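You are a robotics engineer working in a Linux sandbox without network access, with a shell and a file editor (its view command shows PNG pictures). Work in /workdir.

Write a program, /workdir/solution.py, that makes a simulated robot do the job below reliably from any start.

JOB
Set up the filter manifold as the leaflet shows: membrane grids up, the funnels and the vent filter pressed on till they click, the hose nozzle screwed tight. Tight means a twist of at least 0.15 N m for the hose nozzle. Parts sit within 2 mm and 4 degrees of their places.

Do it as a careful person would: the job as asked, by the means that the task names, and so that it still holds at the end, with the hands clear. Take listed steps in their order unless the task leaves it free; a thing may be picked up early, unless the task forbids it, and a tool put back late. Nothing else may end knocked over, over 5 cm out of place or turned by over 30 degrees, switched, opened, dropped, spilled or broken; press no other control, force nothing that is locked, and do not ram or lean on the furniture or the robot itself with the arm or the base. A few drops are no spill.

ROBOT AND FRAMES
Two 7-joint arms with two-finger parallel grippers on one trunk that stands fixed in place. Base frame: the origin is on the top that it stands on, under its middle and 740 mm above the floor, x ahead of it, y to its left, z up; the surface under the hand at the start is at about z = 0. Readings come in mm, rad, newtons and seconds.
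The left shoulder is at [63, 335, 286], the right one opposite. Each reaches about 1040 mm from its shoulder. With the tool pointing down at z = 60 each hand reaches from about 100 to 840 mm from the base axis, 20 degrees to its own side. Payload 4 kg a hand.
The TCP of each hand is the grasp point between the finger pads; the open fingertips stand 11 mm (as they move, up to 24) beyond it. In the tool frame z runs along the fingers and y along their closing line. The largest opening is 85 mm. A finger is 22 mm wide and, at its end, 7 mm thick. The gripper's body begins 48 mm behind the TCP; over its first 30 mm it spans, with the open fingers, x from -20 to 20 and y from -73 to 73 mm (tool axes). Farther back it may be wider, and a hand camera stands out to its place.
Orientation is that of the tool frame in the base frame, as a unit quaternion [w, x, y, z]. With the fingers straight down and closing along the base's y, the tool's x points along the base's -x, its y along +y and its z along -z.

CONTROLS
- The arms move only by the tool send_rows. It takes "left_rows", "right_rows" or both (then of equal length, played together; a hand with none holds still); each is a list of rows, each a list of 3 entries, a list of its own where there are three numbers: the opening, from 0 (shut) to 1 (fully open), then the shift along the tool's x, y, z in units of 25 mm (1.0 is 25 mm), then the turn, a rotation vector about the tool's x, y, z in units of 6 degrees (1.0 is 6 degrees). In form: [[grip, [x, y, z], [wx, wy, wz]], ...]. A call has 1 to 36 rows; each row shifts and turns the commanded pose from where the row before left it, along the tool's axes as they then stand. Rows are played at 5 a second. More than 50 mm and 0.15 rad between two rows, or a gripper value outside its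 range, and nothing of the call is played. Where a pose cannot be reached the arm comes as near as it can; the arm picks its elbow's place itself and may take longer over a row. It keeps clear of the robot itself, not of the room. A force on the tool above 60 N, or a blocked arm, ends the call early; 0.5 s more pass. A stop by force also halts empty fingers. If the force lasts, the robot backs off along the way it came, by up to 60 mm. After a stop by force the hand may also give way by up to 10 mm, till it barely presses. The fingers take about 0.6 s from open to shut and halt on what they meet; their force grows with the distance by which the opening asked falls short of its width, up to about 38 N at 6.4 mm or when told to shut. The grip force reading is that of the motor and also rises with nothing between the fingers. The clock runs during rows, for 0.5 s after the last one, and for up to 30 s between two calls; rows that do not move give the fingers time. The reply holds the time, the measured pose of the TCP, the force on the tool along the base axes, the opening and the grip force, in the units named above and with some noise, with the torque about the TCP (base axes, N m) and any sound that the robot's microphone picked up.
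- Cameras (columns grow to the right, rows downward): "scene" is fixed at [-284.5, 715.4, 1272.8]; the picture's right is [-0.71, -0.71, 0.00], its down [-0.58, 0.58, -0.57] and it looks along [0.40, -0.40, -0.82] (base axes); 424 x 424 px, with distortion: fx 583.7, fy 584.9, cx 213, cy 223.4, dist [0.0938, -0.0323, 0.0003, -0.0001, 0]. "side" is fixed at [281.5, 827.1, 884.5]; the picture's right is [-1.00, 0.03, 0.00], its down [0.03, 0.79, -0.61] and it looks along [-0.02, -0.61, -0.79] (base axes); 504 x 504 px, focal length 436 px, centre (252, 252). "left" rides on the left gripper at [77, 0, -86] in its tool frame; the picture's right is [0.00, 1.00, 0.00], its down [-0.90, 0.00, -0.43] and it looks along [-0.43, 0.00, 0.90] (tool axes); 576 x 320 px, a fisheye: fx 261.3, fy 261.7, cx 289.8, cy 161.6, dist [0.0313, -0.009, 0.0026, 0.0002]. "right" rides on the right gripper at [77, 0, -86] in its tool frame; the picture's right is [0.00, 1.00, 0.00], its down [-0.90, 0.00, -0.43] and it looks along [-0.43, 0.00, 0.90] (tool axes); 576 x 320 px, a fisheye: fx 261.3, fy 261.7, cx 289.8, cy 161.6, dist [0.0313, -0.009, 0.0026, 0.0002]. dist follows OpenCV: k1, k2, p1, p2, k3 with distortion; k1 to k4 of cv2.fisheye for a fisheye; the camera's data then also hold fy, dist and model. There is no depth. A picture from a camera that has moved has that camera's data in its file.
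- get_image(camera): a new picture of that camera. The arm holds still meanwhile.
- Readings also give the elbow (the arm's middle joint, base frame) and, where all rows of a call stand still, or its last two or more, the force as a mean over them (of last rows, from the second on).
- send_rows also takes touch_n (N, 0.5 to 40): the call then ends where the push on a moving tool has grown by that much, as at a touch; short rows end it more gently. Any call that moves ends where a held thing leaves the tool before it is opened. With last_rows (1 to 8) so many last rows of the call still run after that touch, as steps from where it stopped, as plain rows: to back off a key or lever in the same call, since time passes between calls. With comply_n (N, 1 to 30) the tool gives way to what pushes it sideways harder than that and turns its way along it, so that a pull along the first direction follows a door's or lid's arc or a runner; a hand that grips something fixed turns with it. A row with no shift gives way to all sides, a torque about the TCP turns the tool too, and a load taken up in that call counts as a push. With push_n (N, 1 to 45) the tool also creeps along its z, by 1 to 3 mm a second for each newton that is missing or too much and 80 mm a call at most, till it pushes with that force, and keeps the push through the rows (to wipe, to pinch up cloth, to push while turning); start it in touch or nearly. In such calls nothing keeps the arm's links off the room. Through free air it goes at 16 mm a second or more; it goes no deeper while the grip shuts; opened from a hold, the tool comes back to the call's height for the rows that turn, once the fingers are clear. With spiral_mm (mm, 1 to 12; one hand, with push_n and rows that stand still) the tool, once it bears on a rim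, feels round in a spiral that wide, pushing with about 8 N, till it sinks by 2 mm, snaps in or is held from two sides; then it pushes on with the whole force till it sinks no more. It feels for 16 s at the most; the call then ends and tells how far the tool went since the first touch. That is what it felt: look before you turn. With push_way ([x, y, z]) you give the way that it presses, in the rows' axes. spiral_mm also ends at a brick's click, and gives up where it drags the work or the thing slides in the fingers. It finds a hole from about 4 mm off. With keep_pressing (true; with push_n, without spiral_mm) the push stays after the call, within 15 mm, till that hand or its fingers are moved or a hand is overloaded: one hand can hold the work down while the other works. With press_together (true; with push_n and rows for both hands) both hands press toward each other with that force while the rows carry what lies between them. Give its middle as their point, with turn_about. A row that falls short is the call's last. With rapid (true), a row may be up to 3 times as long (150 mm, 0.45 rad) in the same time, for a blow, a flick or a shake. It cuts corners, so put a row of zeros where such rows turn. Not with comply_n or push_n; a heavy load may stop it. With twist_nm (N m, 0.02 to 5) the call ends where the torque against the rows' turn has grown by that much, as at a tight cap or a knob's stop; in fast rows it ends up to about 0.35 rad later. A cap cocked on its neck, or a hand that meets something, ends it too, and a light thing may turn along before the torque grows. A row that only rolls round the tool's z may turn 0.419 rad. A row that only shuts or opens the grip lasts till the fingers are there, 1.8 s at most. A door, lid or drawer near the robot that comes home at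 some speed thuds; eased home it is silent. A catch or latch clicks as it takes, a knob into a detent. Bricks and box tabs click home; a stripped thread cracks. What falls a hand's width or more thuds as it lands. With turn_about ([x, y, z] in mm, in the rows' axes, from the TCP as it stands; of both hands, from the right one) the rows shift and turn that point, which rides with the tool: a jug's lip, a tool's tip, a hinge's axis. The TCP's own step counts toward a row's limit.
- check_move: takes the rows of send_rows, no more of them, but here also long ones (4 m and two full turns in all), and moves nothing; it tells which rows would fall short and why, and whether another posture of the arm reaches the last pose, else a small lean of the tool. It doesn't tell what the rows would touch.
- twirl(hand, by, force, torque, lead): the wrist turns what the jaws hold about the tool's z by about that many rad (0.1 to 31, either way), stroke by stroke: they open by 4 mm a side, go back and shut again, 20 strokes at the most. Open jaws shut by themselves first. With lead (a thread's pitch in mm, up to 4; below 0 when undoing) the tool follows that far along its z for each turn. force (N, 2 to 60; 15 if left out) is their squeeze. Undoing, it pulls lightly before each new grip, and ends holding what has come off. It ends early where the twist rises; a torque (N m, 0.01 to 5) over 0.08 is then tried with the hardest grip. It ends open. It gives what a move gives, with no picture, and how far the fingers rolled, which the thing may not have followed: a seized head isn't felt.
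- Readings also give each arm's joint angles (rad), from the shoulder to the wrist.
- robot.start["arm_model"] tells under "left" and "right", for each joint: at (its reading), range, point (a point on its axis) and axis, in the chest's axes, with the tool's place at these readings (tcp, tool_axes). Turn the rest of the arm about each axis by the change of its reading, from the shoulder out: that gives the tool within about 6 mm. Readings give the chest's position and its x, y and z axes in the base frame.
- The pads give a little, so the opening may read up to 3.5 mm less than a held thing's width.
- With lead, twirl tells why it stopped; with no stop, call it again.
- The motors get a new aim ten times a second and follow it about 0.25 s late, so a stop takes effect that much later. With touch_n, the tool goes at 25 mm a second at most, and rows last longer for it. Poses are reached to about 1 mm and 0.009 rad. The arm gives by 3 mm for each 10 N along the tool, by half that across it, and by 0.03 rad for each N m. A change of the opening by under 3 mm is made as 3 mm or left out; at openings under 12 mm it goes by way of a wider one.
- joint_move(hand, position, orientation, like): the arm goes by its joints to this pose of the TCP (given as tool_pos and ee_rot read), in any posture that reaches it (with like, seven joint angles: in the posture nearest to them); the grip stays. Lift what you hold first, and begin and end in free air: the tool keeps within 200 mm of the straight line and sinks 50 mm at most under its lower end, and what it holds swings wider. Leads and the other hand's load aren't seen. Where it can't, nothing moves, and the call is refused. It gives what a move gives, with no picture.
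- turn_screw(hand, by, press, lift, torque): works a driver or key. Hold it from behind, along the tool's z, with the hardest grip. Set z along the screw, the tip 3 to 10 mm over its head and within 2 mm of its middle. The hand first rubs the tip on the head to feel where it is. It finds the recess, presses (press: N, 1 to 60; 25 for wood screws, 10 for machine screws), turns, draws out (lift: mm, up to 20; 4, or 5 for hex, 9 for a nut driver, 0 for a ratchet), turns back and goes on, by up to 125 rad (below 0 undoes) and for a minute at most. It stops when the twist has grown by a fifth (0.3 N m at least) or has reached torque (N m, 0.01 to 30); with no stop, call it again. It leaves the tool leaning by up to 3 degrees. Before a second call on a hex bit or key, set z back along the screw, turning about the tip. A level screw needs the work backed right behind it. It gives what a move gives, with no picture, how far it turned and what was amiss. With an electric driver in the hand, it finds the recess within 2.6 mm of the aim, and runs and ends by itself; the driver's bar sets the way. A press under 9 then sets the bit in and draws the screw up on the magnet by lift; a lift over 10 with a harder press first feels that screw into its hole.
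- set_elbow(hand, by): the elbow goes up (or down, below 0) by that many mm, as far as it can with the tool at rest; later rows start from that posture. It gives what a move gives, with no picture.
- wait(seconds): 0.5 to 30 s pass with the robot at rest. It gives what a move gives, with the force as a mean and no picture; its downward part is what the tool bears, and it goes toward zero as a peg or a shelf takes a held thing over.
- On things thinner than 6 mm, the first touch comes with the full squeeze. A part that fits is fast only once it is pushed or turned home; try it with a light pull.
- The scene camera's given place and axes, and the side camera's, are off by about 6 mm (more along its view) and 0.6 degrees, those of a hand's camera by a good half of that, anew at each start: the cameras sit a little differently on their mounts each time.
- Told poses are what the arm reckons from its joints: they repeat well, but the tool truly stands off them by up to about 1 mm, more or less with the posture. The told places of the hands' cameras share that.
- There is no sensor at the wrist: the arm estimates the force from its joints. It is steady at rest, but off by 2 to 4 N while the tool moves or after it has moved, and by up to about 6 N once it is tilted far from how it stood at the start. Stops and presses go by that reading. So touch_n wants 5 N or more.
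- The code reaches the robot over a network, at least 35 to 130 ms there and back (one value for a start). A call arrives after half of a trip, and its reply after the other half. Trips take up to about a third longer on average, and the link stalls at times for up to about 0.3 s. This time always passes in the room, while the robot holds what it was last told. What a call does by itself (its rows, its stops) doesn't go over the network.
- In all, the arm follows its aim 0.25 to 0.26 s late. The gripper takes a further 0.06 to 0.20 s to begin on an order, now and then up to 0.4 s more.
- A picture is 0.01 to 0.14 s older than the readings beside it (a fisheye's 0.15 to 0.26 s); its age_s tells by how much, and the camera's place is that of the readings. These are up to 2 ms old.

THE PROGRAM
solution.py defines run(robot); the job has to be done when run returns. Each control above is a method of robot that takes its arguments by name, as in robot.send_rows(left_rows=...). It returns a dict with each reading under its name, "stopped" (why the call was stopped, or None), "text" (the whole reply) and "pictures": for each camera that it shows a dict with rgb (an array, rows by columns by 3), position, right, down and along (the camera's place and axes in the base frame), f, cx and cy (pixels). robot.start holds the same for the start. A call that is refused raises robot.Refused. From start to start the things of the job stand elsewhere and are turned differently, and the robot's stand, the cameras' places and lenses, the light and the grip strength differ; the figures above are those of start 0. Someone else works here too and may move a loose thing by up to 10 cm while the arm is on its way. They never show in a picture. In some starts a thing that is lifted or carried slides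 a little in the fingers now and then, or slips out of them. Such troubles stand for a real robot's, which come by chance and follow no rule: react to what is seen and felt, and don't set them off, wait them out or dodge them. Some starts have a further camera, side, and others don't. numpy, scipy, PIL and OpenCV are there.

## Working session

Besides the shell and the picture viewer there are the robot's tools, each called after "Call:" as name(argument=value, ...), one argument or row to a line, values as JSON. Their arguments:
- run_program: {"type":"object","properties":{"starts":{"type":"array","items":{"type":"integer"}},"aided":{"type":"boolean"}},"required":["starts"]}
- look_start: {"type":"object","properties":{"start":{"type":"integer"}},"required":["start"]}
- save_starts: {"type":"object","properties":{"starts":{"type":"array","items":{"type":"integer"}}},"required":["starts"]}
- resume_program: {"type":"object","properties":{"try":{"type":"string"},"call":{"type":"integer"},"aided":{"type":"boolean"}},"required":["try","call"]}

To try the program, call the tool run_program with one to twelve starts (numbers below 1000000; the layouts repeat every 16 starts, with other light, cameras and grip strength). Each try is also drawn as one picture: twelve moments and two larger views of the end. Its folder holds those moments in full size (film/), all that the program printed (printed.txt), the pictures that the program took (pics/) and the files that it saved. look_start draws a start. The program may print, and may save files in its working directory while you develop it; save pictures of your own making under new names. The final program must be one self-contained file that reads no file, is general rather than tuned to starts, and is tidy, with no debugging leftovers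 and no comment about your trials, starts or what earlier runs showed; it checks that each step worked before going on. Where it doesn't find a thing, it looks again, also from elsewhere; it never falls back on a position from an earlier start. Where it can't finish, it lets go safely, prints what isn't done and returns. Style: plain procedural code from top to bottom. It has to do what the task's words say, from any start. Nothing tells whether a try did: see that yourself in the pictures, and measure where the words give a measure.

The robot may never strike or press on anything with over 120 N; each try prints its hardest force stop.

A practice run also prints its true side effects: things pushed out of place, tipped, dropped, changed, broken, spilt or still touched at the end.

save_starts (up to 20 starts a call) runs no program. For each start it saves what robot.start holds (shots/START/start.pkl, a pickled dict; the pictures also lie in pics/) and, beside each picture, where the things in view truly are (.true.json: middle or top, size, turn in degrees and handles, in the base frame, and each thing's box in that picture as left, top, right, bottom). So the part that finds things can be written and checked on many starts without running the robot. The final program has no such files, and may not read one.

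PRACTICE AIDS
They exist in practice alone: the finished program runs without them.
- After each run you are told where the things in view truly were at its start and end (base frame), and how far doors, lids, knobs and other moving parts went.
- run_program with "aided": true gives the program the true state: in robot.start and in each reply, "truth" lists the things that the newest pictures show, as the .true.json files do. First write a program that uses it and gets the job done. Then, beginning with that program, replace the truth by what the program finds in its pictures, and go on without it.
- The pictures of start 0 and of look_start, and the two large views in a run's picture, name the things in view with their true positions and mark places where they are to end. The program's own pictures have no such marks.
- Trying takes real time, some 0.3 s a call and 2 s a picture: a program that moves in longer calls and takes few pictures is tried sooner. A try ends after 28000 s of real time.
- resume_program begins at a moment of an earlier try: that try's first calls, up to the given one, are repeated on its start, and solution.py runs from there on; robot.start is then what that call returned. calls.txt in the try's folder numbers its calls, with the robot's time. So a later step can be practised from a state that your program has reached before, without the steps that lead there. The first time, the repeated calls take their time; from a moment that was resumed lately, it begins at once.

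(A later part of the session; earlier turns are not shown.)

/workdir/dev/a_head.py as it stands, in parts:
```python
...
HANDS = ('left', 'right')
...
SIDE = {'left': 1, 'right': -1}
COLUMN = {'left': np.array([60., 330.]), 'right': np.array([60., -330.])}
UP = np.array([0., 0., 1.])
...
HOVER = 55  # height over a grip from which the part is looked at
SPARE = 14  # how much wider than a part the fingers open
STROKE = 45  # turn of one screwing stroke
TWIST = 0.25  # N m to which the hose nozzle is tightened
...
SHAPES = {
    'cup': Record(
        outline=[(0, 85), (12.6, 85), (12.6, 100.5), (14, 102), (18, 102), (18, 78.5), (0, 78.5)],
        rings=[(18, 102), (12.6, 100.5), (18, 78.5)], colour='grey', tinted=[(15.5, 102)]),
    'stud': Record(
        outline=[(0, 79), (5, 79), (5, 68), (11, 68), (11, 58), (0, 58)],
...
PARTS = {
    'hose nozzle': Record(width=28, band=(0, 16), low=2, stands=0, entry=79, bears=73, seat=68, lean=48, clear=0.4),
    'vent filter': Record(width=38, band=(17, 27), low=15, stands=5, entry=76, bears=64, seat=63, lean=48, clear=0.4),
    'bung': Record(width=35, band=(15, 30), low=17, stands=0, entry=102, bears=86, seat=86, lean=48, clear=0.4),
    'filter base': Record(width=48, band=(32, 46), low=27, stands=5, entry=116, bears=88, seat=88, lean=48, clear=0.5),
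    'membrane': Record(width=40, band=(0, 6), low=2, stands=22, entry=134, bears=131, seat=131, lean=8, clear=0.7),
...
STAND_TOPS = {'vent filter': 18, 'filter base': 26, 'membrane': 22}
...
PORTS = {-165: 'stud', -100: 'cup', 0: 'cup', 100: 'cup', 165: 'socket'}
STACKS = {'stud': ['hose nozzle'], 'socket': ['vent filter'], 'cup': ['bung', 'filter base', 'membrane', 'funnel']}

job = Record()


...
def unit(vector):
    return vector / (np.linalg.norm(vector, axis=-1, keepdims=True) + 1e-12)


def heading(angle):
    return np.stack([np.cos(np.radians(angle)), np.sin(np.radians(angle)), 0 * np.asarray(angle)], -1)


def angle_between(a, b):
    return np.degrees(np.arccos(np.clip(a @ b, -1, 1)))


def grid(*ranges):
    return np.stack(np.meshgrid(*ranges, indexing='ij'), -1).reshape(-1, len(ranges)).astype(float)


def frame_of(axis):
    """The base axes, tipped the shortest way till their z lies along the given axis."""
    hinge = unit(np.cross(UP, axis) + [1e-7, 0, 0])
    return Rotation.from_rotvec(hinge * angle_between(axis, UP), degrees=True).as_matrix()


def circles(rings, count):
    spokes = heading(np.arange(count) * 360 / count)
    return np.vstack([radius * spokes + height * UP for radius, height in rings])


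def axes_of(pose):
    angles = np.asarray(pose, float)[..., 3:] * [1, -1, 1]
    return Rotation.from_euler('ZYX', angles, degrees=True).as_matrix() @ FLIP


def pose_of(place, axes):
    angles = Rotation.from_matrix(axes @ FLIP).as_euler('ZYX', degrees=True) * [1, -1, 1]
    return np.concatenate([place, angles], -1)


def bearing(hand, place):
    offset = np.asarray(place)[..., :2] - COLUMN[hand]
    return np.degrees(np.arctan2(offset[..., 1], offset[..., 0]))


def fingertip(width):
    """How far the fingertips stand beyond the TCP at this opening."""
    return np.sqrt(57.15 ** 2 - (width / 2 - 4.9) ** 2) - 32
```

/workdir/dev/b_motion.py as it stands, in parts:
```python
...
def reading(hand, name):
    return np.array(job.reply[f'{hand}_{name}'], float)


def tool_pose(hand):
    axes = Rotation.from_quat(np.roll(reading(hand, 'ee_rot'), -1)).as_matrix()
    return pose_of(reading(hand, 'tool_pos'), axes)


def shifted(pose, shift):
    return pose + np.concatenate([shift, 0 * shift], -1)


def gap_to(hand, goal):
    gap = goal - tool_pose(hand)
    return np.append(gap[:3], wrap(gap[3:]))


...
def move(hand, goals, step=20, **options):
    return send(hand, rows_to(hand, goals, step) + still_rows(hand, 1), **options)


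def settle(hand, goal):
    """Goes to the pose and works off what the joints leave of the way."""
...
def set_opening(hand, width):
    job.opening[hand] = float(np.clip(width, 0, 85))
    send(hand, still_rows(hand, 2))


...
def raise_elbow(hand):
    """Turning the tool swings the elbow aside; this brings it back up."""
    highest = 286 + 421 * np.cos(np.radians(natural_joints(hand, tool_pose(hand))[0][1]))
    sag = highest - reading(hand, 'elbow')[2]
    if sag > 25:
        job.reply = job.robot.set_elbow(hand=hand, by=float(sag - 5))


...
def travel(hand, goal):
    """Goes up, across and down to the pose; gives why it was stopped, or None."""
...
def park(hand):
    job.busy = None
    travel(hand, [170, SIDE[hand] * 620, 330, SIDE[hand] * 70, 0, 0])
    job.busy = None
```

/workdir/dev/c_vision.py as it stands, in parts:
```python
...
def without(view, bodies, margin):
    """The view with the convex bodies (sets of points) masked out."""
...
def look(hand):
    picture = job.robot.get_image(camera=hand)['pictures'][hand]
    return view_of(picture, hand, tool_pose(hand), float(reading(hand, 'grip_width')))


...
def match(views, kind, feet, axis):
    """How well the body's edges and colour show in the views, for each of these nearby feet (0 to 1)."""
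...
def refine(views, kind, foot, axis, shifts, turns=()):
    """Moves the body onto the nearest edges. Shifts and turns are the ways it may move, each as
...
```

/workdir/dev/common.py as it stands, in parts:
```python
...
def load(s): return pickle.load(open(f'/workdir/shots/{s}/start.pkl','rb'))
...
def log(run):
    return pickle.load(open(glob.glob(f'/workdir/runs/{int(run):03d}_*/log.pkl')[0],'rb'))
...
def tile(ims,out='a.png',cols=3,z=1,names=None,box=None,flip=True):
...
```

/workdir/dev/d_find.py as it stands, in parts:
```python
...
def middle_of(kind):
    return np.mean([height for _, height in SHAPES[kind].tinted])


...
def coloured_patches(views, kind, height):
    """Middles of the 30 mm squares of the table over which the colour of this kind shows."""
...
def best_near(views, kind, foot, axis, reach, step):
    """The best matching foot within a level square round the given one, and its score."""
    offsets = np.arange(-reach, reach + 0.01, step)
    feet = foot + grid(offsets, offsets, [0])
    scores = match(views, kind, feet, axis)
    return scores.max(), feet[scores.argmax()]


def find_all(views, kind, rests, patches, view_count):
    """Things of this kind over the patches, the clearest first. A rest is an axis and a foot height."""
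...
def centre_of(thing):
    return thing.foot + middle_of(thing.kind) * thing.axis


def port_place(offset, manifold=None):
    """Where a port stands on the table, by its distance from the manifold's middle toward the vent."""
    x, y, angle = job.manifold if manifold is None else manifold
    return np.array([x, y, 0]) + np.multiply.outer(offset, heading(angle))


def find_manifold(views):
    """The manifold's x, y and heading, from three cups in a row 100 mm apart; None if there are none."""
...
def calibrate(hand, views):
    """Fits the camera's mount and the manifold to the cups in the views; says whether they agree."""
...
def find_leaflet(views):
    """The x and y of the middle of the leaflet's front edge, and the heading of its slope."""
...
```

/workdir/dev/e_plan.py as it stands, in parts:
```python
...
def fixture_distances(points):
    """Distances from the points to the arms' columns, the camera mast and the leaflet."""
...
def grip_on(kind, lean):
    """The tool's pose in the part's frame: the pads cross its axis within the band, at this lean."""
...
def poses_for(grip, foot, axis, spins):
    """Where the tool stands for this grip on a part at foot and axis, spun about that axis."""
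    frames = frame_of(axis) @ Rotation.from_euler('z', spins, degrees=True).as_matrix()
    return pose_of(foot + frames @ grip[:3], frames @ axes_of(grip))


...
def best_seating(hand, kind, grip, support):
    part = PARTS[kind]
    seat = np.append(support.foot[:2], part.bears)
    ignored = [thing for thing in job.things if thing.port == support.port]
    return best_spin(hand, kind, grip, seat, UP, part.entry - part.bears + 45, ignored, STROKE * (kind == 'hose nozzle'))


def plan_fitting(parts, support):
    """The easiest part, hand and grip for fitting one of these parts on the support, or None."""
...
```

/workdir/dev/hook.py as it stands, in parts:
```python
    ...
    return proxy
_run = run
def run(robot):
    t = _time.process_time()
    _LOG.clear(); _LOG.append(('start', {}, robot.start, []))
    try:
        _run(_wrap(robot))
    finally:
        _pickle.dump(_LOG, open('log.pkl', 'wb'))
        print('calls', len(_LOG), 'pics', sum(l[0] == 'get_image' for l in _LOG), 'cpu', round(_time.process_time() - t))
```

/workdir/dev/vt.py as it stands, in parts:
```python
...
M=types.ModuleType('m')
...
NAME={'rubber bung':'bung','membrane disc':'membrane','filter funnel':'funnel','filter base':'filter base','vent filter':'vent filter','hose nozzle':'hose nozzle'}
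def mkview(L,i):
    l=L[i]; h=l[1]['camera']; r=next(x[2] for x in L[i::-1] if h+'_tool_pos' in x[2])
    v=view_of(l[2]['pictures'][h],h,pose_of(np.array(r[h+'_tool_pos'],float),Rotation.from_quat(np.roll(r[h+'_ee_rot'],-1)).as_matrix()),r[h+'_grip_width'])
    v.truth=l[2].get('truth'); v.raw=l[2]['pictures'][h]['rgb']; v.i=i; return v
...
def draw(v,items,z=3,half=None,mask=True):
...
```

```bash
cd /workdir/dev; cat > f_job.py <<'E'


# ---------------------------------------------------------------- taking stock

def loose(kind):
    return [thing for thing in job.things if thing.kind == kind and thing.port is None]


def missing(kind):
    wanted = sum(kind in STACKS[name] for name in PORTS.values())
    return wanted - sum(thing.kind == kind for thing in job.things)


def forget(thing):
    job.things = [other for other in job.things if other is not thing]


def rests_of(kind):
    """The axes and foot heights with which a part can rest on the table or in its stand."""
    outline = np.array(SHAPES[kind].outline, np.float32)
    hull = cv2.convexHull(np.vstack([outline, outline * np.float32([-1, 1])]))[:, 0].astype(float)
    rests = [(UP, PARTS[kind].stands)] if PARTS[kind].stands else []
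    for start, end in zip(hull, np.roll(hull, -1, axis=0)):
        outward = unit(end - start)[::-1] * [1, -1]
        if np.linalg.norm(end - start) > 12 and outward[0] > -0.01:
            headings = heading(np.arange(0, 360, 20 if outward[0] > 0.01 else 360))
            rests += [(outward[0] * way - outward[1] * UP, outward @ start) for way in headings]
    return rests


def room_at(places):
    """How far these places lie, seen from above, from everything that is known."""
    rooms = [np.linalg.norm(places[..., :2] - centre_of(thing)[:2], axis=-1) - np.max(SHAPES[thing.kind].outline, 0)[0]
             for thing in job.things]
    return np.min([*rooms, *fixture_distances(places * [1, 1, 0] + 10 * UP)], axis=0)


def note_parts(views, kind, rests, near=None):
    """Adds the clearest sightings of missing parts to the things known."""
    patches = coloured_patches(views, kind, min(height for _, height in rests) + middle_of(kind))
    patches = patches[room_at(patches) > 0]
    if near is not None:
        patches = patches[np.linalg.norm(patches[:, :2] - near[:2], axis=1) < 160]
    for thing in find_all(views, kind, rests, patches, 3):
        if missing(kind) and thing.score > PARTS[kind].clear and room_at(centre_of(thing)) > PARTS[kind].width / 4:
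            say('  noted', kind, thing.foot, thing.axis, thing.score, len(patches))  #D
            thing.port = None
            job.things.append(thing)


def look_from(hand, x, y, yaw):
    travel(hand, [x, SIDE[hand] * y, 320, SIDE[hand] * yaw, 8, 0])
    return look(hand)


def take_stock():
    """Finds the manifold, the leaflet and the parts, and sets the cameras true; says whether it could."""
    views = []
    for round_number, lookouts in enumerate(LOOKOUTS):
        for hand in HANDS:
            views += [look_from(hand, *lookout) for lookout in lookouts]
        if not job.things:
            job.manifold = find_manifold(views)
            if job.manifold is None or not all(set_camera_true(hand, views) for hand in HANDS[::-1]):
                continue
            job.things = [Record(kind=kind, foot=port_place(port), axis=UP, port=port) for port, kind in PORTS.items()]
            job.leaflet = find_leaflet(views)
            say('manifold', job.manifold, job.mount, job.leaflet)  #D
        for kind in ('bung', 'hose nozzle', 'vent filter', 'membrane', 'filter base', 'funnel'):
            if missing(kind):
                note_parts(views, kind, [(UP, PARTS[kind].stands)])
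        if not any(missing(kind) for kind in PARTS):
            break
    job.stands = [np.append(thing.foot[:2], STAND_TOPS[thing.kind]) for thing in job.things if thing.kind in STAND_TOPS]
    return bool(job.things)


def set_camera_true(hand, views):
    """Looks at a cup from four sides to learn how the hand's camera sits; says whether that worked."""
    cups = port_place(np.array([-100, 0, 100]))
    cup = cups[np.abs(np.linalg.norm(cups[:, :2] - COLUMN[hand], axis=1) - 400).argmin()]
    for turn in (-135, -45, 45, 135):
        pose = np.array([*cup[:2], 165, bearing(hand, cup) + turn, 0, 0])
        if turn == -135:
            travel(hand, pose)
        else:
            move(hand, pose)
            raise_elbow(hand)
            move(hand, pose)
        views.append(look(hand))
    return calibrate(hand, [view for view in views if view.hand == hand])


def search_for(kind, place):
    """Looks over the table for a missing part, beginning near the place where it was lost."""
    lookouts = [(hand, *lookout) for lookouts in LOOKOUTS for lookout in lookouts for hand in HANDS]
    lookouts.sort(key=lambda at: np.hypot(at[1] - place[0], SIDE[at[0]] * at[2] - place[1]))
    views = []
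    for lookout in lookouts:
        views.append(look_from(*lookout))
        if len(views) % 2 == 0:
            note_parts(views, kind, rests_of(kind), place if len(views) < 6 else None)
        if not missing(kind):
            break


# ---------------------------------------------------------------- picking up

def sight(view, part):
    """Corrects a loose part's place from a close view; says whether the part is there."""
    score, foot = best_near([view], part.kind, part.foot, part.axis, 14, 1)
    turns = [8 * UP] if abs(part.axis[2]) < 0.99 else []
    foot, axis, share = refine([view], part.kind, foot, part.axis, np.diag([3, 3, 0.3]), turns)
    score = match([view], part.kind, foot[None], axis)[0]
    say('  sight', part.kind, foot, foot - part.foot, score, share)  #D
    if score < PARTS[part.kind].clear + 0.05:
        return False
    part.foot, part.axis = foot, axis
    return True


def nudge(hand, shift, step=20, **options):
    return move(hand, shifted(tool_pose(hand), np.array(shift, float)), step, **options)


def holds(hand, kind):
    return abs(reading(hand, 'grip_width') - PARTS[kind].width + 3) < 7 and reading(hand, 'gripper_force') > 8


def let_go(hand, kind):
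    set_opening(hand, PARTS[kind].width + SPARE - 3)
    nudge(hand, HOVER * UP, 10)


def pick_up(plan):
    """Takes the part as planned; says whether it is in the hand."""
    hand, part, kind = plan.hand, plan.part, plan.part.kind
    goal = poses_for(plan.grip, part.foot, part.axis, plan.spin)
    job.opening[hand] = PARTS[kind].width + SPARE
    if travel(hand, shifted(goal, HOVER * UP)):
        say('  travel', job.reply['stopped'], gap_to(hand, shifted(goal, HOVER * UP)), joints_of(hand))  #D
        job.refused.append((hand, goal))
        return False
    view, was = look(hand), part.foot
    job.lost_at = was
    if not sight(view, part):
        forget(part)
        note_parts([view], kind, rests_of(kind), was)
        return False
    if np.linalg.norm(part.foot - was) > 6:
        return False
    goal = poses_for(plan.grip, part.foot, part.axis, plan.spin)
    stopped = move(hand, [shifted(goal, 35 * UP), goal], 5, touch_n=10) or settle(hand, goal)
    if stopped or np.abs(gap_to(hand, goal)).max() > 2:
        say('  descent', stopped, gap_to(hand, goal), joints_of(hand))  #D
        job.refused.append((hand, goal))
        nudge(hand, HOVER * UP, 10)
        return False
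    plan.hold = hold_of(hand, part.foot, part.axis)
    set_opening(hand, 0)
    say('  shut', reading(hand, 'grip_width'), reading(hand, 'gripper_force'), reading(hand, 'force'))  #D
    if not holds(hand, kind):
        let_go(hand, kind)
        return False
    forget(part)
    nudge(hand, HOVER * UP, 8)
    return holds(hand, kind)


def hold_of(hand, foot, axis):
    """A part's foot and axis in the tool frame."""
    pose = tool_pose(hand)
    return (foot - pose[:3]) @ axes_of(pose), axis @ axes_of(pose)


def held_place(pose, hold):
    return pose[:3] + axes_of(pose) @ hold[0], axes_of(pose) @ hold[1]


def grip_for(hold):
    """The tool's pose in the frame of the part that it holds."""
    foot, axis = hold
    across = unit([0, -1, 0] + axis[1] * axis)
    frame = np.stack([np.cross(across, axis), across, axis])
    return pose_of(-frame @ foot, frame)


def measure_hold(view, kind, hold):
    """How the part sits between the fingers, which it may have slid or swung in; None if it isn't seen."""
    axes = axes_of(view.pose)
    foot, axis = held_place(view.pose, hold)
    pivot = view.pose[:3] + (fingertip(PARTS[kind].width) - 6) * axes[:, 2]
    slides = grid(np.arange(-12, 13), [0], np.arange(-8, 19))
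    best = 0, foot, axis
    for swing in range(-36, 37, 3):
        turn = Rotation.from_rotvec(swing * axes[:, 1], degrees=True)
        feet = pivot + turn.apply(foot - pivot) + slides @ axes.T
        doubt = 0.05 * (np.minimum(np.linalg.norm(slides, axis=1) / 3, 1) + min(abs(swing) / 6, 1))
        scores = match([view], kind, feet, turn.apply(axis)) - doubt
        if scores.max() > best[0]:
            best = scores.max(), feet[scores.argmax()], turn.apply(axis)
    foot, axis, share = refine([view], kind, *best[1:], (axes * [1, 0.5, 0.7]).T, (axes * [0.5, 1.5, 0]).T[:2])
    score = match([view], kind, foot[None], axis)[0]
    found = (foot - view.pose[:3]) @ axes, axis @ axes
    say('  hold', found[0] - hold[0], np.degrees(found[1] - hold[1]), best[0], score, share)  #D
    return found if score > PARTS[kind].clear - 0.1 else None


# ---------------------------------------------------------------- fitting

def measure_support(view, kind, hold, support):
    """Where the support's axis is seen past the held part; None if it isn't seen."""
    foot, axis = held_place(view.pose, hold)
    rings = circles([(radius + 1, height) for radius, height in SHAPES[kind].outline], 24)
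    rings = foot + rings.reshape(-1, 24, 3) @ frame_of(axis).T
    view = without(view, [np.vstack(pair) for pair in zip(rings, rings[1:])], 1)
    score, foot = best_near([view], support.kind, support.foot, UP, 3, 0.5)
    foot, _, share = refine([view], support.kind, foot, UP, np.diag([1, 1, 0.2]))
    say('  support', support.kind, foot - support.foot, score, share)  #D
    return foot if share > 0.4 else None


def line_up(plan, support):
    """Carries the part to just over its support; gives the pose at which it will bear, or None."""
    hand, kind, part = plan.hand, plan.part.kind, PARTS[plan.part.kind]
    rise = part.entry - part.bears
    for _ in range(5):
        grip = grip_for(plan.hold)
        cost, spin = best_seating(hand, kind, grip, support)
        if np.isinf(cost):
            return None
        goal = poses_for(grip, np.append(support.foot[:2], part.bears), UP, spin)
        over = shifted(goal, (rise + 45) * UP - 25 * (grip[4] > -15) * heading(goal[3]))
        stopped = travel(hand, over)
        if not holds(hand, kind):
            return None
        if stopped:
            say('  carry', stopped, gap_to(hand, over), joints_of(hand))  #D
            job.refused.append((hand, goal))
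            continue
        view = look(hand)
        hold = measure_hold(view, kind, plan.hold)
        if hold is None:
            continue
        swung, plan.hold = angle_between(hold[1], plan.hold[1]), hold
        foot = measure_support(view, kind, hold, support)
        if swung > 6 or foot is None:
            continue
        goal = poses_for(grip_for(hold), np.append(foot[:2], part.bears), UP, spin)
        stopped = move(hand, shifted(goal, (rise + 25) * UP)) or settle(hand, shifted(goal, (rise + 4) * UP))
        if not stopped and np.abs(gap_to(hand, goal) + [0, 0, rise + 4, 0, 0, 0]).max() < 1.5:
            return goal
        say('  line up', stopped, gap_to(hand, goal), joints_of(hand))  #D
        job.refused.append((hand, goal))
    return None


def lower_in(hand, goal):
    """Lowers the part till it bears; says whether it has gone all the way in."""
    job.rest_force = reading(hand, 'force')
    stopped = move(hand, shifted(goal, -6 * UP), 2, touch_n=7)
    say('  lowered', -gap_to(hand, goal), reading(hand, 'force') - job.rest_force, bool(stopped), job.clicked)  #D
    return -gap_to(hand, goal)[2] < 2


def push_of(hand):
    return (reading(hand, 'force') - job.rest_force)[2]


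def press_home(hand):
    """Presses down in short steps till the part clicks; says whether it did."""
    for _ in range(10):
        if job.clicked or push_of(hand) > 35:
            break
        nudge(hand, -1.2 * UP)
        say('   press', tool_pose(hand)[:3], reading(hand, 'force') - job.rest_force, job.clicked)  #D
    return job.clicked


def screw_home(hand, kind, hold):
    """Turns the held part clockwise stroke by stroke; says whether it came tight."""
    grip, start = grip_for(hold), tool_pose(hand)
    foot = held_place(start, hold)[0]
    stroke = poses_for(grip, foot, UP, start[3] - grip[3] - np.linspace(0, STROKE, 8))
    for _ in range(5 * 360 // STROKE):
        m0 = reading(hand, 'moment')  #D
        stopped = move(hand, stroke, twist_nm=TWIST)
        say('   stroke', -gap_to(hand, stroke[-1]), m0, reading(hand, 'moment'), reading(hand, 'force'), stopped and stopped[:60])  #D
        if stopped:
            return True
        set_opening(hand, PARTS[kind].width + 9)
        move(hand, stroke[::-1])
        settle(hand, stroke[0])
        set_opening(hand, 0)
    return False


def check_seat(hand, part):
    """Measures where the part has been left; says whether it sits in its place."""
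    view, seat = look(hand), part.foot
    _, foot = best_near([view], part.kind, seat, UP, 4, 0.5)
    foot, axis, share = refine([view], part.kind, foot, UP, np.diag([1.5, 1.5, 1.5]), np.diag([2, 2, 0])[:2])
    say('  seat', foot - seat, angle_between(axis, UP), share)  #D
    part.foot = np.append(foot[:2], seat[2])
    return True


def fit_part(kind, port):
    """One try at fitting a part of this kind on the port; says whether it is in place."""
    support = [thing for thing in job.things if thing.port == port and thing.kind != 'membrane'][-1]
    if missing(kind):
        search_for(kind, job.lost_at)
    plan = plan_fitting(loose(kind), support) if loose(kind) else None
    say(kind, port, plan and (plan.hand, plan.grip[4], plan.spin, plan.cost), 't', job.reply['time_s'])  #D
    if plan is None or not pick_up(plan):
        return False
    hand, job.clicked = plan.hand, False
    goal = line_up(plan, support)
    if goal is None:
        raise RuntimeError('no line up')
    home = lower_in(hand, goal)
    if home and kind in ('vent filter', 'funnel'):
        home = press_home(hand)
    nudge(hand, 0.3 * max(push_of(hand) - 2, 0) * UP)
    if home and kind == 'hose nozzle':
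        home = screw_home(hand, kind, plan.hold)
    let_go(hand, kind)
    part = Record(kind=kind, foot=np.append(support.foot[:2], PARTS[kind].seat), axis=UP, port=port)
    job.things.append(part)
    return check_seat(hand, part) and home


def run(robot):
    vars(job).update(robot=robot, reply=robot.start, busy='right', clicked=False, things=[], stands=[], refused=[],
                     opening={hand: 85 for hand in HANDS}, mount={hand: np.zeros(6) for hand in HANDS},
                     lost_at=np.zeros(3))
    if not take_stock():
        print('Not done: the manifold was not found.')
        return
    for kind in PARTS:
        for port, name in PORTS.items():
            if kind in STACKS[name]:
                for _ in range(6):
                    if fit_part(kind, port) or sum(t.port == port and t.kind == kind for t in job.things):
                        break
    park(job.busy)
E
python3 - <<'E'
def sub(f,a,b):
    s=open(f).read(); assert s.count(a)==1,(f,a,s.count(a)); open(f,'w').write(s.replace(a,b))
sub('a_head.py',"job = Record()\n","""# Places (x, y, yaw) from which the left hand looks over its side of the table, in rounds; the right hand mirrors them.
LOOKOUTS = [[(300, 110, 0), (300, 330, 0), (270, 540, 0)],
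            [(130, 600, 70), (430, 480, 20), (230, 150, -70)],
            [(400, 0, -30), (400, 280, 120), (330, 660, 40)]]

job = Record()
""")
s=open('hook.py').read()
s=s.replace("_run = run\n","""def _fmt(x):
    if isinstance(x, (np.ndarray, list)) and np.ndim(x): return '[' + ' '.join(_fmt(v) for v in x) + ']'
    if isinstance(x, (float, np.floating, np.ndarray)): return ('%.2f' if abs(x) < 1 else '%.1f') % x
    if isinstance(x, dict): return ' '.join(k[0] + _fmt(v) for k, v in x.items())
    if isinstance(x, tuple): return ' '.join(_fmt(v) for v in x)
    return str(x)
_SAID = []
def say(*a): _SAID.append(f'{len(_LOG):4d} ' + _fmt(a))
def joints_of(hand): return np.degrees(reading(hand, 'joint angles')).round().astype(int)
_run = run
""").replace("    finally:\n","    finally:\n        open('said.txt', 'w').write('\\n'.join(_SAID) + '\\n')\n").replace("_LOG.clear();","_LOG.clear(); _SAID.clear();")
open('hook.py','w').write(s)
E
cat > build.sh <<'E'
#!/bin/bash
cd /workdir/dev
if [ "$1" = final ]; then cat a_head.py b_motion.py c_vision.py d_find.py e_plan.py f_job.py | grep -v '#D$' > ../solution.py
else cat a_head.py b_motion.py c_vision.py d_find.py e_plan.py f_job.py hook.py $1 > ../solution.py; fi
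python3 -m py_compile ../solution.py && wc -l ../solution.py
E
chmod +x build.sh; ./build.sh
cat >> vt.py <<'E'
def _say(*a): print(*[np.round(x,2) if isinstance(x,(float,np.ndarray)) else x for x in a])
M.say=_say
E
python3 -c "
from vt import *
for k in PARTS: print(k,sorted({(round(angle_between(a,UP)),round(h,1)) for a,h in rests_of(k)}),len(rests_of(k)))
g=grip_on('funnel',-16); A=axes_of(g); h=((0-g[:3])@A,UP@A); print(g,grip_for(h))
"
```

```text
1104 ../solution.py
hose nozzle [(0, np.float64(0.0)), (90, np.float64(14.0)), (109, np.float64(18.4))] 37
vent filter [(0, 5), (47, np.float64(2.4)), (131, np.float64(32.1))] 37
bung [(0, np.float64(0.0)), (68, np.float64(10.5)), (90, np.float64(17.4)), (180, np.float64(30.0))] 38
filter base [(0, 5), (58, np.float64(3.4)), (90, np.float64(23.9)), (180, np.float64(46.0))] 38
membrane [(0, np.float64(0.0)), (0, 22), (180, np.float64(6.0))] 3
funnel [(0, np.float64(0.0)), (89, np.float64(27.1)), (180, np.float64(68.0))] 20
[  2.23   0.    64.3    0.   -16.     0.  ] [  2.23   0.    64.3    0.   -16.     0.  ]
```

Call:
run_program(
  starts=[32],
  aided=true,
)

```text
start 32: the program crashed; ended at 551 s after 333 calls; force stops 0; side effects: mf disc1 is still touched; picture: runs/011_start32/film.png
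truly, at the start (base frame, mm): steel manifold middle [212.0, 106.0, 51.0], turned -93.0 degrees; rubber bung middle [181.0, 366.0, 15.0], turned -91.0 degrees; rubber bung middle [202.0, 434.0, 15.0], turned -68.0 degrees; rubber bung middle [270.0, 481.0, 15.0], turned -84.0 degrees; filter base middle [402.0, 492.0, 28.0], turned -53.0 degrees; filter base middle [441.0, 440.0, 28.0], turned -53.0 degrees; filter base middle [480.0, 388.0, 28.0], turned -53.0 degrees; membrane disc middle [353.0, -172.0, 25.0], turned -91.0 degrees; membrane disc middle [352.0, -237.0, 25.0], turned -91.0 degrees; membrane disc middle [350.0, -302.0, 25.0], turned -91.0 degrees; filter funnel middle [160.0, -166.0, 34.0], turned -100.0 degrees; filter funnel middle [152.0, -256.0, 34.0], turned -108.0 degrees; filter funnel middle [252.0, -345.0, 34.0], turned -59.0 degrees; vent filter middle [254.0, 607.0, 28.0], turned -58.0 degrees; hose nozzle middle [352.0, -100.0, 21.0], turned -120.0 degrees; leaflet middle [529.0, 64.0, 133.0], turned -81.0 degrees
truly, at the end (base frame, mm): steel manifold middle [212.0, 106.0, 51.0], turned -93.0 degrees; rubber bung middle [218.0, 209.0, 108.0], turned 125.0 degrees; rubber bung middle [212.0, 106.0, 101.0], turned -92.0 degrees; rubber bung middle [207.0, 7.0, 101.0], turned -109.0 degrees; filter base middle [219.0, 215.0, 140.0], turned -113.0 degrees; filter base middle [207.0, 7.0, 111.0], turned 8.0 degrees; filter base middle [428.0, 360.0, 15.0], turned 16.0 degrees; membrane disc middle [207.0, 8.0, 134.0], turned -149.0 degrees; membrane disc middle [182.0, 110.0, 182.0], turned -151.0 degrees; membrane disc middle [350.0, -302.0, 25.0], turned -91.0 degrees; filter funnel middle [160.0, -166.0, 34.0], turned -100.0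 degrees; filter funnel middle [152.0, -256.0, 34.0], turned -108.0 degrees; filter funnel middle [252.0, -345.0, 34.0], turned -59.0 degrees; vent filter middle [12.0, 284.0, 17.0], turned 44.0 degrees; hose nozzle middle [204.0, -58.0, 94.0], turned 102.0 degrees; vent block middle [254.0, 607.0, 9.0], turned -58.0 degrees
calls 334 pics 52 cpu 24
Traceback (most recent call last):
  File "solution.py", line 1100, in run
    _run(_wrap(robot))
    ~~~~^^^^^^^^^^^^^^
  File "solution.py", line 1066, in run
    if fit_part(kind, port) or sum(t.port == port and t.kind == kind for t in job.things):
       ~~~~~~~~^^^^^^^^^^^^
  File "solution.py", line 1042, in fit_part
    raise RuntimeError('no line up')
RuntimeError: no line up
```

```bash
cd /workdir/runs/011_start32; cut -c1-200 said.txt
```

```text
  56 manifold [212.9 107.6 87.2] l[0.81 -0.19 -0.18 0.03 -0.05 0.08] r[1.3 2.0 -7.5 -0.30 0.26 -0.09] [434.0 48.0 12.0]
  56   noted bung [270.0 482.0 0.00] [0.00 0.00 1.0] 0.81 13
  56   noted bung [182.0 368.0 0.00] [0.00 0.00 1.0] 0.79 13
  56   noted bung [202.0 436.0 0.00] [0.00 0.00 1.0] 0.74 13
  56   noted hose nozzle [352.0 -100.0 0.00] [0.00 0.00 1.0] 0.71 7
  56   noted vent filter [254.0 610.0 5.0] [0.00 0.00 1.0] 0.67 4
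  56   noted membrane [354.0 -172.0 22.0] [0.00 0.00 1.0] 0.94 169
  56   noted membrane [354.0 -238.0 22.0] [0.00 0.00 1.0] 0.94 169
  56   noted membrane [352.0 -304.0 22.0] [0.00 0.00 1.0] 0.90 169
  56   noted filter base [480.0 388.0 5.0] [0.00 0.00 1.0] 0.73 197
  56   noted filter base [442.0 440.0 5.0] [0.00 0.00 1.0] 0.67 197
  56   noted filter base [402.0 494.0 5.0] [0.00 0.00 1.0] 0.65 197
  56   noted funnel [162.0 -166.0 0.00] [0.00 0.00 1.0] 0.59 503
  56   noted funnel [254.0 -346.0 0.00] [0.00 0.00 1.0] 0.57 503
  56   noted funnel [154.0 -254.0 0.00] [0.00 0.00 1.0] 0.50 503
  56 hose nozzle -165 right 0.00 60.0 0.00 t 105.4
  62   sight hose nozzle [352.4 -100.4 -0.00] [0.35 -0.42 -0.00] 0.74 0.90
  66   shut 28.0 34.1 [1.0 -0.50 1.6]
  70   hold [-0.63 0.35 0.09] [0.16 -0.11 -0.00] 0.68 0.73 0.81
  70   support stud [-0.10 -1.1 0.01] 0.63 0.83
  78   lowered [0.31 -0.23 0.41 0.11 0.20 0.27] [-0.20 -1.1 2.5] True False
  80    stroke [-0.23 -0.06 -0.20 0.20 -0.06 -0.16] [0.27 0.06 0.00] [-0.10 0.03 0.16] [-2.2 -2.1 0.80] None
  85    stroke [-0.23 -0.16 -0.30 -0.21 0.31 0.02] [0.28 -0.08 0.11] [0.01 -0.17 -0.11] [0.00 0.00 1.9] None
  90    stroke [-0.13 0.04 0.10 0.46 -0.01 -0.07] [0.25 0.00 -0.01] [0.30 0.03 0.03] [0.90 -2.6 6.1] None
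  95    stroke [-0.23 -0.46 -0.60 0.20 0.11 0.13] [0.33 -0.01 -0.10] [0.02 -0.11 0.13] [0.80 0.50 -2.6] None
 102    stroke [-0.33 0.24 0.20 29.1 -0.22 -0.10] [0.23 0.28 -0.13] [0.08 0.18 0.10] [0.80 -0.20 2.0] stopped in row 3 (right hand): the torque grew by the amount
 105   seat [0.34 -2.6 0.42] 0.89 0.84
 105 vent filter 165 left -24.0 135.0 2.5 t 199.4
 111   sight vent filter [254.6 607.4 5.0] [0.63 -2.6 0.03] 0.83 0.95
 116   shut 35.6 33.6 [-2.4 0.20 -0.30]
 121   hold [-3.1 0.28 3.0] [0.25 0.12 -0.11] 0.42 0.48 0.75
 121   support socket [-0.78 1.6 0.00] 0.87 0.99
 125   lowered [0.73 -0.21 12.2 -0.19 0.16 -0.30] [1.8 -0.20 1.4] True False
 129   seat [-3.7 -4.2 -0.01] 0.49 0.43
 129 bung -100 left -4.0 30.0 0.75 t 243.3
 133   sight bung [270.1 482.6 -0.01] [0.11 0.60 -0.01] 0.89 0.99
 141   shut 26.3 33.7 [-1.4 1.2 1.3]
 145   hold [-4.1 -0.17 5.0] [0.39 -0.08 -0.03] 0.61 0.67 0.60
 145   support cup [-0.19 -0.20 -0.02] 0.73 0.90
 148   lowered [-0.36 -0.00 11.1 -0.00 0.02 -0.17] [1.2 -0.60 1.7] True False
 152   seat [0.62 -0.37 -0.24] 0.43 0.56
 152 bung 0 left -16.0 30.0 2.3 t 279.9
 155   sight bung [202.0 434.8 0.00] [0.01 -1.2 0.00] 0.86 0.97
 163   shut 27.2 32.7 [-0.60 0.10 0.20]
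 167   hold [-4.0 -0.16 6.0] [0.68 -0.06 -0.19] 0.62 0.66 0.60
 167   support cup [0.19 -0.69 -0.02] 0.86 0.84
 175   lowered [0.90 0.01 11.9 -0.04 -0.02 0.07] [0.80 2.2 2.7] True False
 179   seat [-0.85 -0.52 0.11] 1.7 0.53
 179 bung 100 left -32.0 30.0 3.5 t 318.3
 182   sight bung [181.3 366.1 -0.04] [-0.69 -1.9 -0.04] 0.84 0.95
 190   shut 28.0 28.9 [0.00 2.2 2.3]
 194   hold [-4.7 0.25 5.1] [-0.16 0.00 0.10] 0.62 0.64 0.60
 194   support cup [0.12 0.81 -0.01] 0.65 0.82
 198   lowered [0.47 0.10 14.0 0.17 -0.07 -0.23] [0.10 0.40 1.2] True False
 202   seat [4.1 4.4 0.31] 0.52 0.37
 202 filter base -100 left 0.00 300.0 0.00 t 353.6
 205   sight filter base [441.3 440.7 5.0] [-0.74 0.71 -0.03] 0.76 0.89
 213   shut 47.6 33.9 [0.90 -1.1 -1.5]
 217   hold [-0.38 0.48 0.17] [0.15 0.06 0.00] 0.76 0.77 0.84
 217   support bung [2.5 0.59 0.00] 0.23 0.34
 220   hold [-0.16 -0.52 0.84] [0.35 0.04 0.00] 0.62 0.69 0.77
 220   support bung [-3.1 2.3 0.00] 0.34 0.34
 223   hold [0.16 -0.19 -0.12] [0.06 0.02 0.00] 0.69 0.72 0.82
 223   support bung [-3.3 2.2 0.00] 0.37 0.41
 231   lowered [1.2 -1.3 -0.82 -0.11 0.23 -0.51] [2.2 -2.0 -0.40] True False
 235   seat [0.01 0.99 -0.64] 1.6 0.93
 235 filter base 0 left 0.00 0.00 0.00 t 404.6
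 238   sight filter base [480.6 388.7 5.0] [0.65 0.73 -0.04] 0.76 0.88
 243   shut 47.6 33.5 [1.1 1.4 -0.60]
 247   hold [0.72 0.28 -3.1] [-3.1 0.04 0.09] 0.67 0.76 0.83
 247   support bung [0.45 -0.05 0.00] 0.30 0.32
 250   hold [0.09 0.17 0.15] [-0.53 -0.04 0.03] 0.75 0.76 0.82
 250   support bung [-3.2 -1.9 -0.01] 0.28 0.42
 258   lowered [0.14 0.20 23.6 0.06 0.05 -0.14] [-1.1 0.20 1.6] True False
 262   seat [-4.0 3.6 -0.44] 0.17 0.32
 262 filter base 100 left -8.0 0.00 0.93 t 443.9
 265   sight filter base [402.9 492.8 5.0] [0.85 -1.2 -0.01] 0.81 0.90
 269   shut 47.6 34.1 [0.00 -0.60 0.90]
 273   hold [0.67 -0.11 -1.00] [-0.97 -0.05 0.14] 0.59 0.58 0.61
 273   support bung [-2.0 -0.76 -0.00] 0.38 0.36
 276   hold [0.59 -0.39 -0.34] [-2.6 -0.12 0.48] 0.57 0.64 0.77
 276   support bung [-1.8 -1.4 -0.00] 0.37 0.37
 279   hold [0.05 -0.04 -1.0] [-0.28 -0.04 0.06] 0.67 0.69 0.85
 279   support bung [-1.9 2.5 0.01] 0.38 0.44
 287   lowered [-0.07 -0.66 29.2 -0.03 0.15 -0.15] [-1.6 -0.40 0.10] True False
 291   seat [-2.5 4.7 -0.02] 0.36 0.38
 291 membrane -100 right 0.00 60.0 0.00 t 484.1
 296   sight membrane [354.3 -172.0 22.1] [0.30 0.00 0.06] 0.97 0.99
 299   shut 39.5 33.9 [0.20 -0.70 2.6]
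 303   hold [-0.45 0.23 -0.21] [0.64 -0.08 0.00] 0.77 0.78 0.90
 303   support filter base [-0.91 -0.80 0.01] 0.71 0.88
 306   lowered [-0.15 0.27 0.96 -0.00 -0.21 0.22] [-0.10 -0.50 0.90] True False
 310   seat [-1.4 -0.53 0.77] 1.6 0.79
 310 membrane 0 right 0.00 60.0 0.00 t 517.4
 313   sight membrane [352.5 -237.2 22.1] [-1.5 0.81 0.05] 0.97 0.95
 317   shut 39.5 33.3 [0.90 -1.0 3.3]
 322   hold [0.09 0.05 0.13] [0.06 -0.03 0.00] 0.71 0.72 0.93
 322   support filter base [-0.48 1.0 -0.00] 0.02 0.17
 325   hold [-0.01 0.36 0.02] [0.29 -0.02 0.00] 0.70 0.72 0.89
 325   support filter base [2.1 1.0 -0.00] 0.02 0.29
 328   hold [0.06 -0.15 0.09] [-0.10 -0.06 -0.00] 0.71 0.73 0.92
 328   support filter base [0.94 0.43 -0.00] 0.02 0.25
 331   hold [-0.26 -0.23 -0.05] [-0.08 -0.04 -0.00] 0.71 0.73 0.94
 331   support filter base [-0.96 0.83 -0.00] 0.02 0.15
 334   hold [-0.18 0.12 -0.01] [0.12 -0.02 0.00] 0.72 0.73 0.92
 334   support filter base [3.2 2.2 0.00] 0.02 0.32
```

View /workdir/runs/011_start32/film.png

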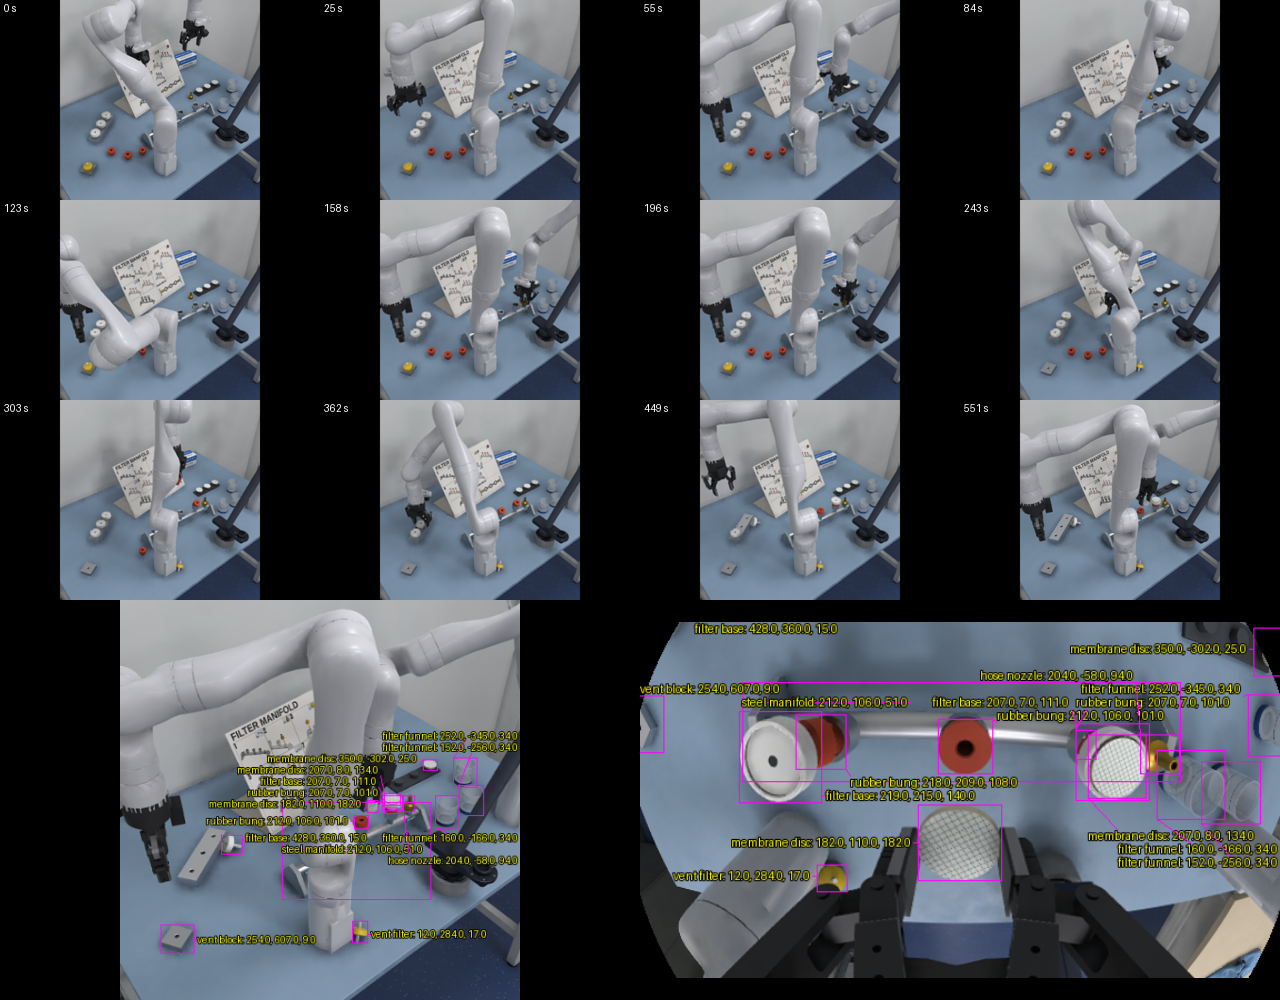

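```bash
cd /workdir/dev; cat >> vt.py <<'E'
def getlog(run):
    return pickle.load(open(glob.glob(f'/workdir/runs/{run}*/log.pkl')[0],'rb'))
def near_truth(v,kind,p):
    T=[t for t in v.truth or [] if NAME.get(t['name'])==kind]
    return min(T,key=lambda t:np.linalg.norm(np.array(t['centre'])-p)) if T else None
E
python3 - <<'E'
from vt import *
L=getlog('011_start32')
ims=[];names=[]
for i in (69,120,144,166,193,216,246,272):
    v=mkview(L,i); ims.append(v.raw); names.append(i)
    T=[t for t in v.truth if t['name'] in NAME]; t=min(T,key=lambda t:np.linalg.norm(np.array(t['centre'])-v.pose[:3]))
    print(i,t['name'],(np.array(t['centre'])-v.pose[:3])@axes_of(v.pose),t['tilt'],v.pose)
tile(ims,cols=4,z=2,names=names,box=(70,300,200,380))
E
```

```text
69 hose nozzle [-0.41  0.4   6.2 ] 0 [211.5  -80.7  150.2  104.95  -0.09  -0.07]
120 vent filter [ 1.14  0.45 19.13] 3 [222.2  265.5  161.9  -74.67 -24.37   0.15]
144 rubber bung [-0.44  0.85 25.8 ] 0 [184.3    6.9  188.7   -0.12  -4.13  -0.12]
166 rubber bung [ 1.7   0.   29.16] 0 [217.4  106.7  189.5   -0.15 -15.99   0.56]
193 rubber bung [ 6.28 -0.88 30.18] 1 [ 212.8   199.2   190.9  -119.99  -32.1     0.16]
216 filter base [ 1.24 -0.43 24.89] 1 [ 226.5    24.1   209.9  -135.08   -0.26   -0.02]
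246 filter base [-0.46  0.1  23.  ] 2 [ 229.6   125.6   211.   -134.97   -0.27    0.24]
272 filter base [ 1.93  1.06 26.58] 2 [205.9  229.4  211.6  -44.88  -7.95   0.32]
```

View /workdir/v/a.png

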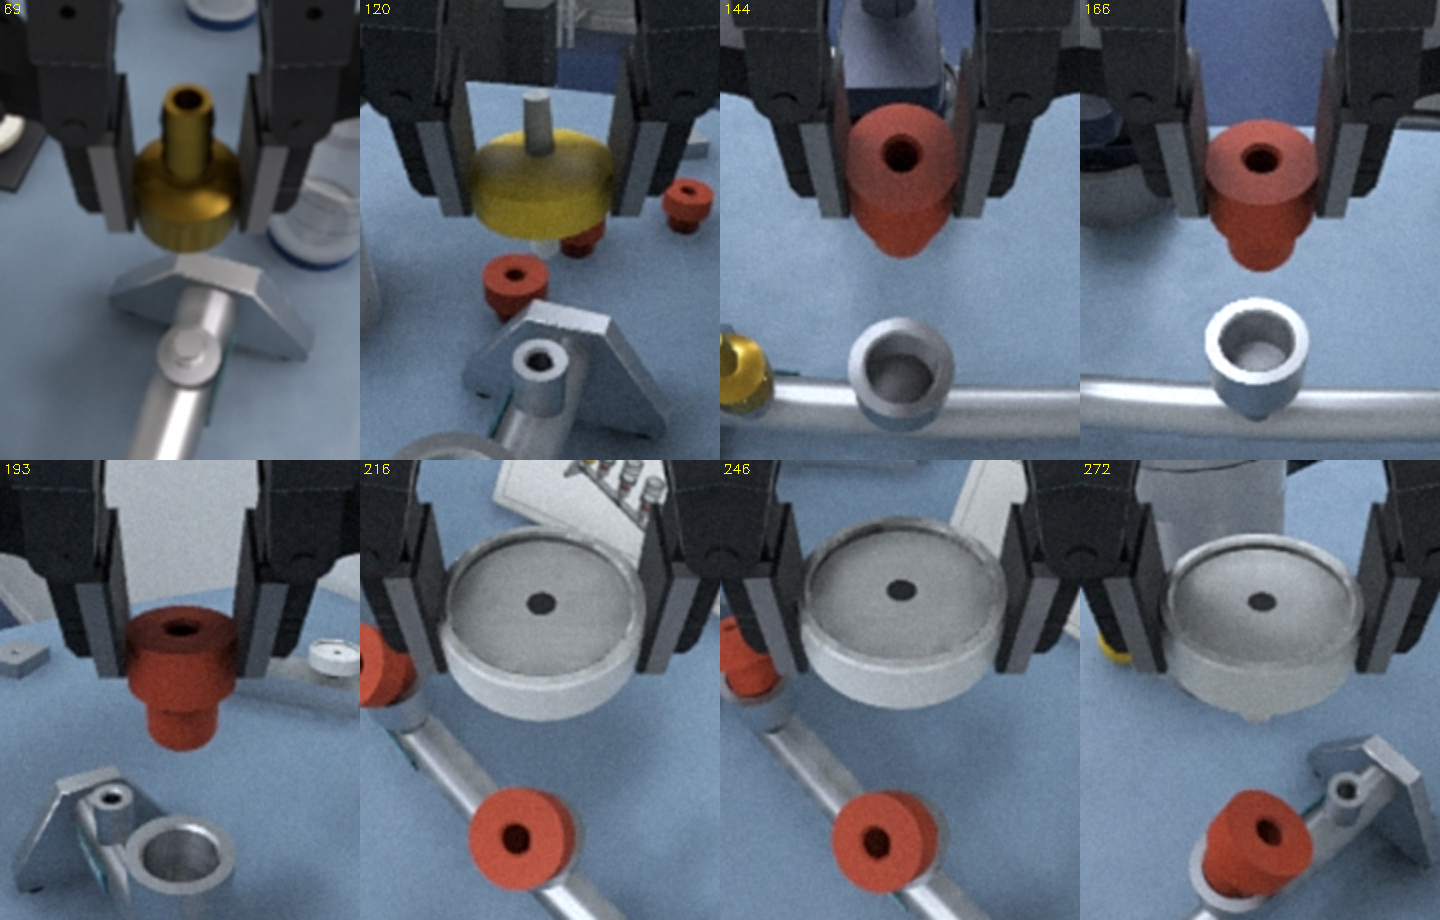

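```bash
cd /workdir/dev; python3 - <<'E'
from vt import *
L=getlog('011_start32')
job.mount={'left':np.array([0.81,-0.19,-0.18,0.03,-0.05,0.08]),'right':np.array([1.3,2.0,-7.5,-0.30,0.26,-0.09])}
job.manifold=np.array([212.9,107.6,87.2])
ims=[]
for i,o in ((151,-100),(178,0),(216,-100),(246,0)):
    v=mkview(L,i); f=port_place(o)+86*UP
    print(best_near([v],'bung',f,UP,4,.5),f,[t for t in v.truth if 'bung' in t['name']])
    ims.append(draw(v,[('bung',f,UP)],z=5,half=200))
tile(ims,cols=4)
E
```

```text
(np.float64(0.4628724158953459), array([207.52,   7.72,  86.  ])) [208.02   7.72  86.  ] [{'name': 'rubber bung', 'centre': [181.0, 366.0, 15.0], 'size': [35.0, 33.0, 30.0], 'yaw': -91.0, 'tilt': 0, 'foot_top_z': [0.0, 30.0]}, {'name': 'rubber bung', 'centre': [202.0, 434.0, 15.0], 'size': [35.0, 33.0, 30.0], 'yaw': -68.0, 'tilt': 0, 'foot_top_z': [0.0, 30.0]}, {'name': 'rubber bung', 'centre': [204.0, 7.0, 110.0], 'size': [35.0, 33.0, 30.0], 'yaw': -108.0, 'tilt': 32, 'foot_top_z': [86.0, 134.0]}]
(np.float64(0.34183696803709845), array([213.4, 107.1,  86. ])) [212.9 107.6  86. ] [{'name': 'rubber bung', 'centre': [181.0, 366.0, 15.0], 'size': [35.0, 33.0, 30.0], 'yaw': -91.0, 'tilt': 0, 'foot_top_z': [0.0, 30.0]}, {'name': 'rubber bung', 'centre': [208.0, 107.0, 110.0], 'size': [35.0, 33.0, 30.0], 'yaw': -94.0, 'tilt': 35, 'foot_top_z': [88.0, 132.0]}, {'name': 'rubber bung', 'centre': [204.0, 7.0, 110.0], 'size': [35.0, 33.0, 30.0], 'yaw': -109.0, 'tilt': 29, 'foot_top_z': [87.0, 134.0]}]
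(np.float64(0.27323293825422035), array([204.02,   8.22,  86.  ])) [208.02   7.72  86.  ] [{'name': 'rubber bung', 'centre': [218.0, 209.0, 111.0], 'size': [35.0, 33.0, 30.0], 'yaw': 126.0, 'tilt': 36, 'foot_top_z': [85.0, 137.0]}, {'name': 'rubber bung', 'centre': [208.0, 107.0, 110.0], 'size': [35.0, 33.0, 30.0], 'yaw': -94.0, 'tilt': 35, 'foot_top_z': [88.0, 132.0]}, {'name': 'rubber bung', 'centre': [204.0, 7.0, 111.0], 'size': [35.0, 33.0, 30.0], 'yaw': -109.0, 'tilt': 28, 'foot_top_z': [87.0, 134.0]}]
(np.float64(0.29562766224293985), array([211.9, 107.1,  86. ])) [212.9 107.6  86. ] [{'name': 'rubber bung', 'centre': [219.0, 210.0, 110.0], 'size': [35.0, 33.0, 30.0], 'yaw': 126.0, 'tilt': 35, 'foot_top_z': [84.0, 136.0]}, {'name': 'rubber bung', 'centre': [208.0, 107.0, 110.0], 'size': [35.0, 33.0, 30.0], 'yaw': -94.0, 'tilt': 35, 'foot_top_z': [88.0, 132.0]}, {'name': 'rubber bung', 'centre': [207.0, 7.0, 101.0], 'size': [35.0, 33.0, 30.0], 'yaw': -109.0, 'tilt': 0, 'foot_top_z': [86.0, 116.0]}]
```

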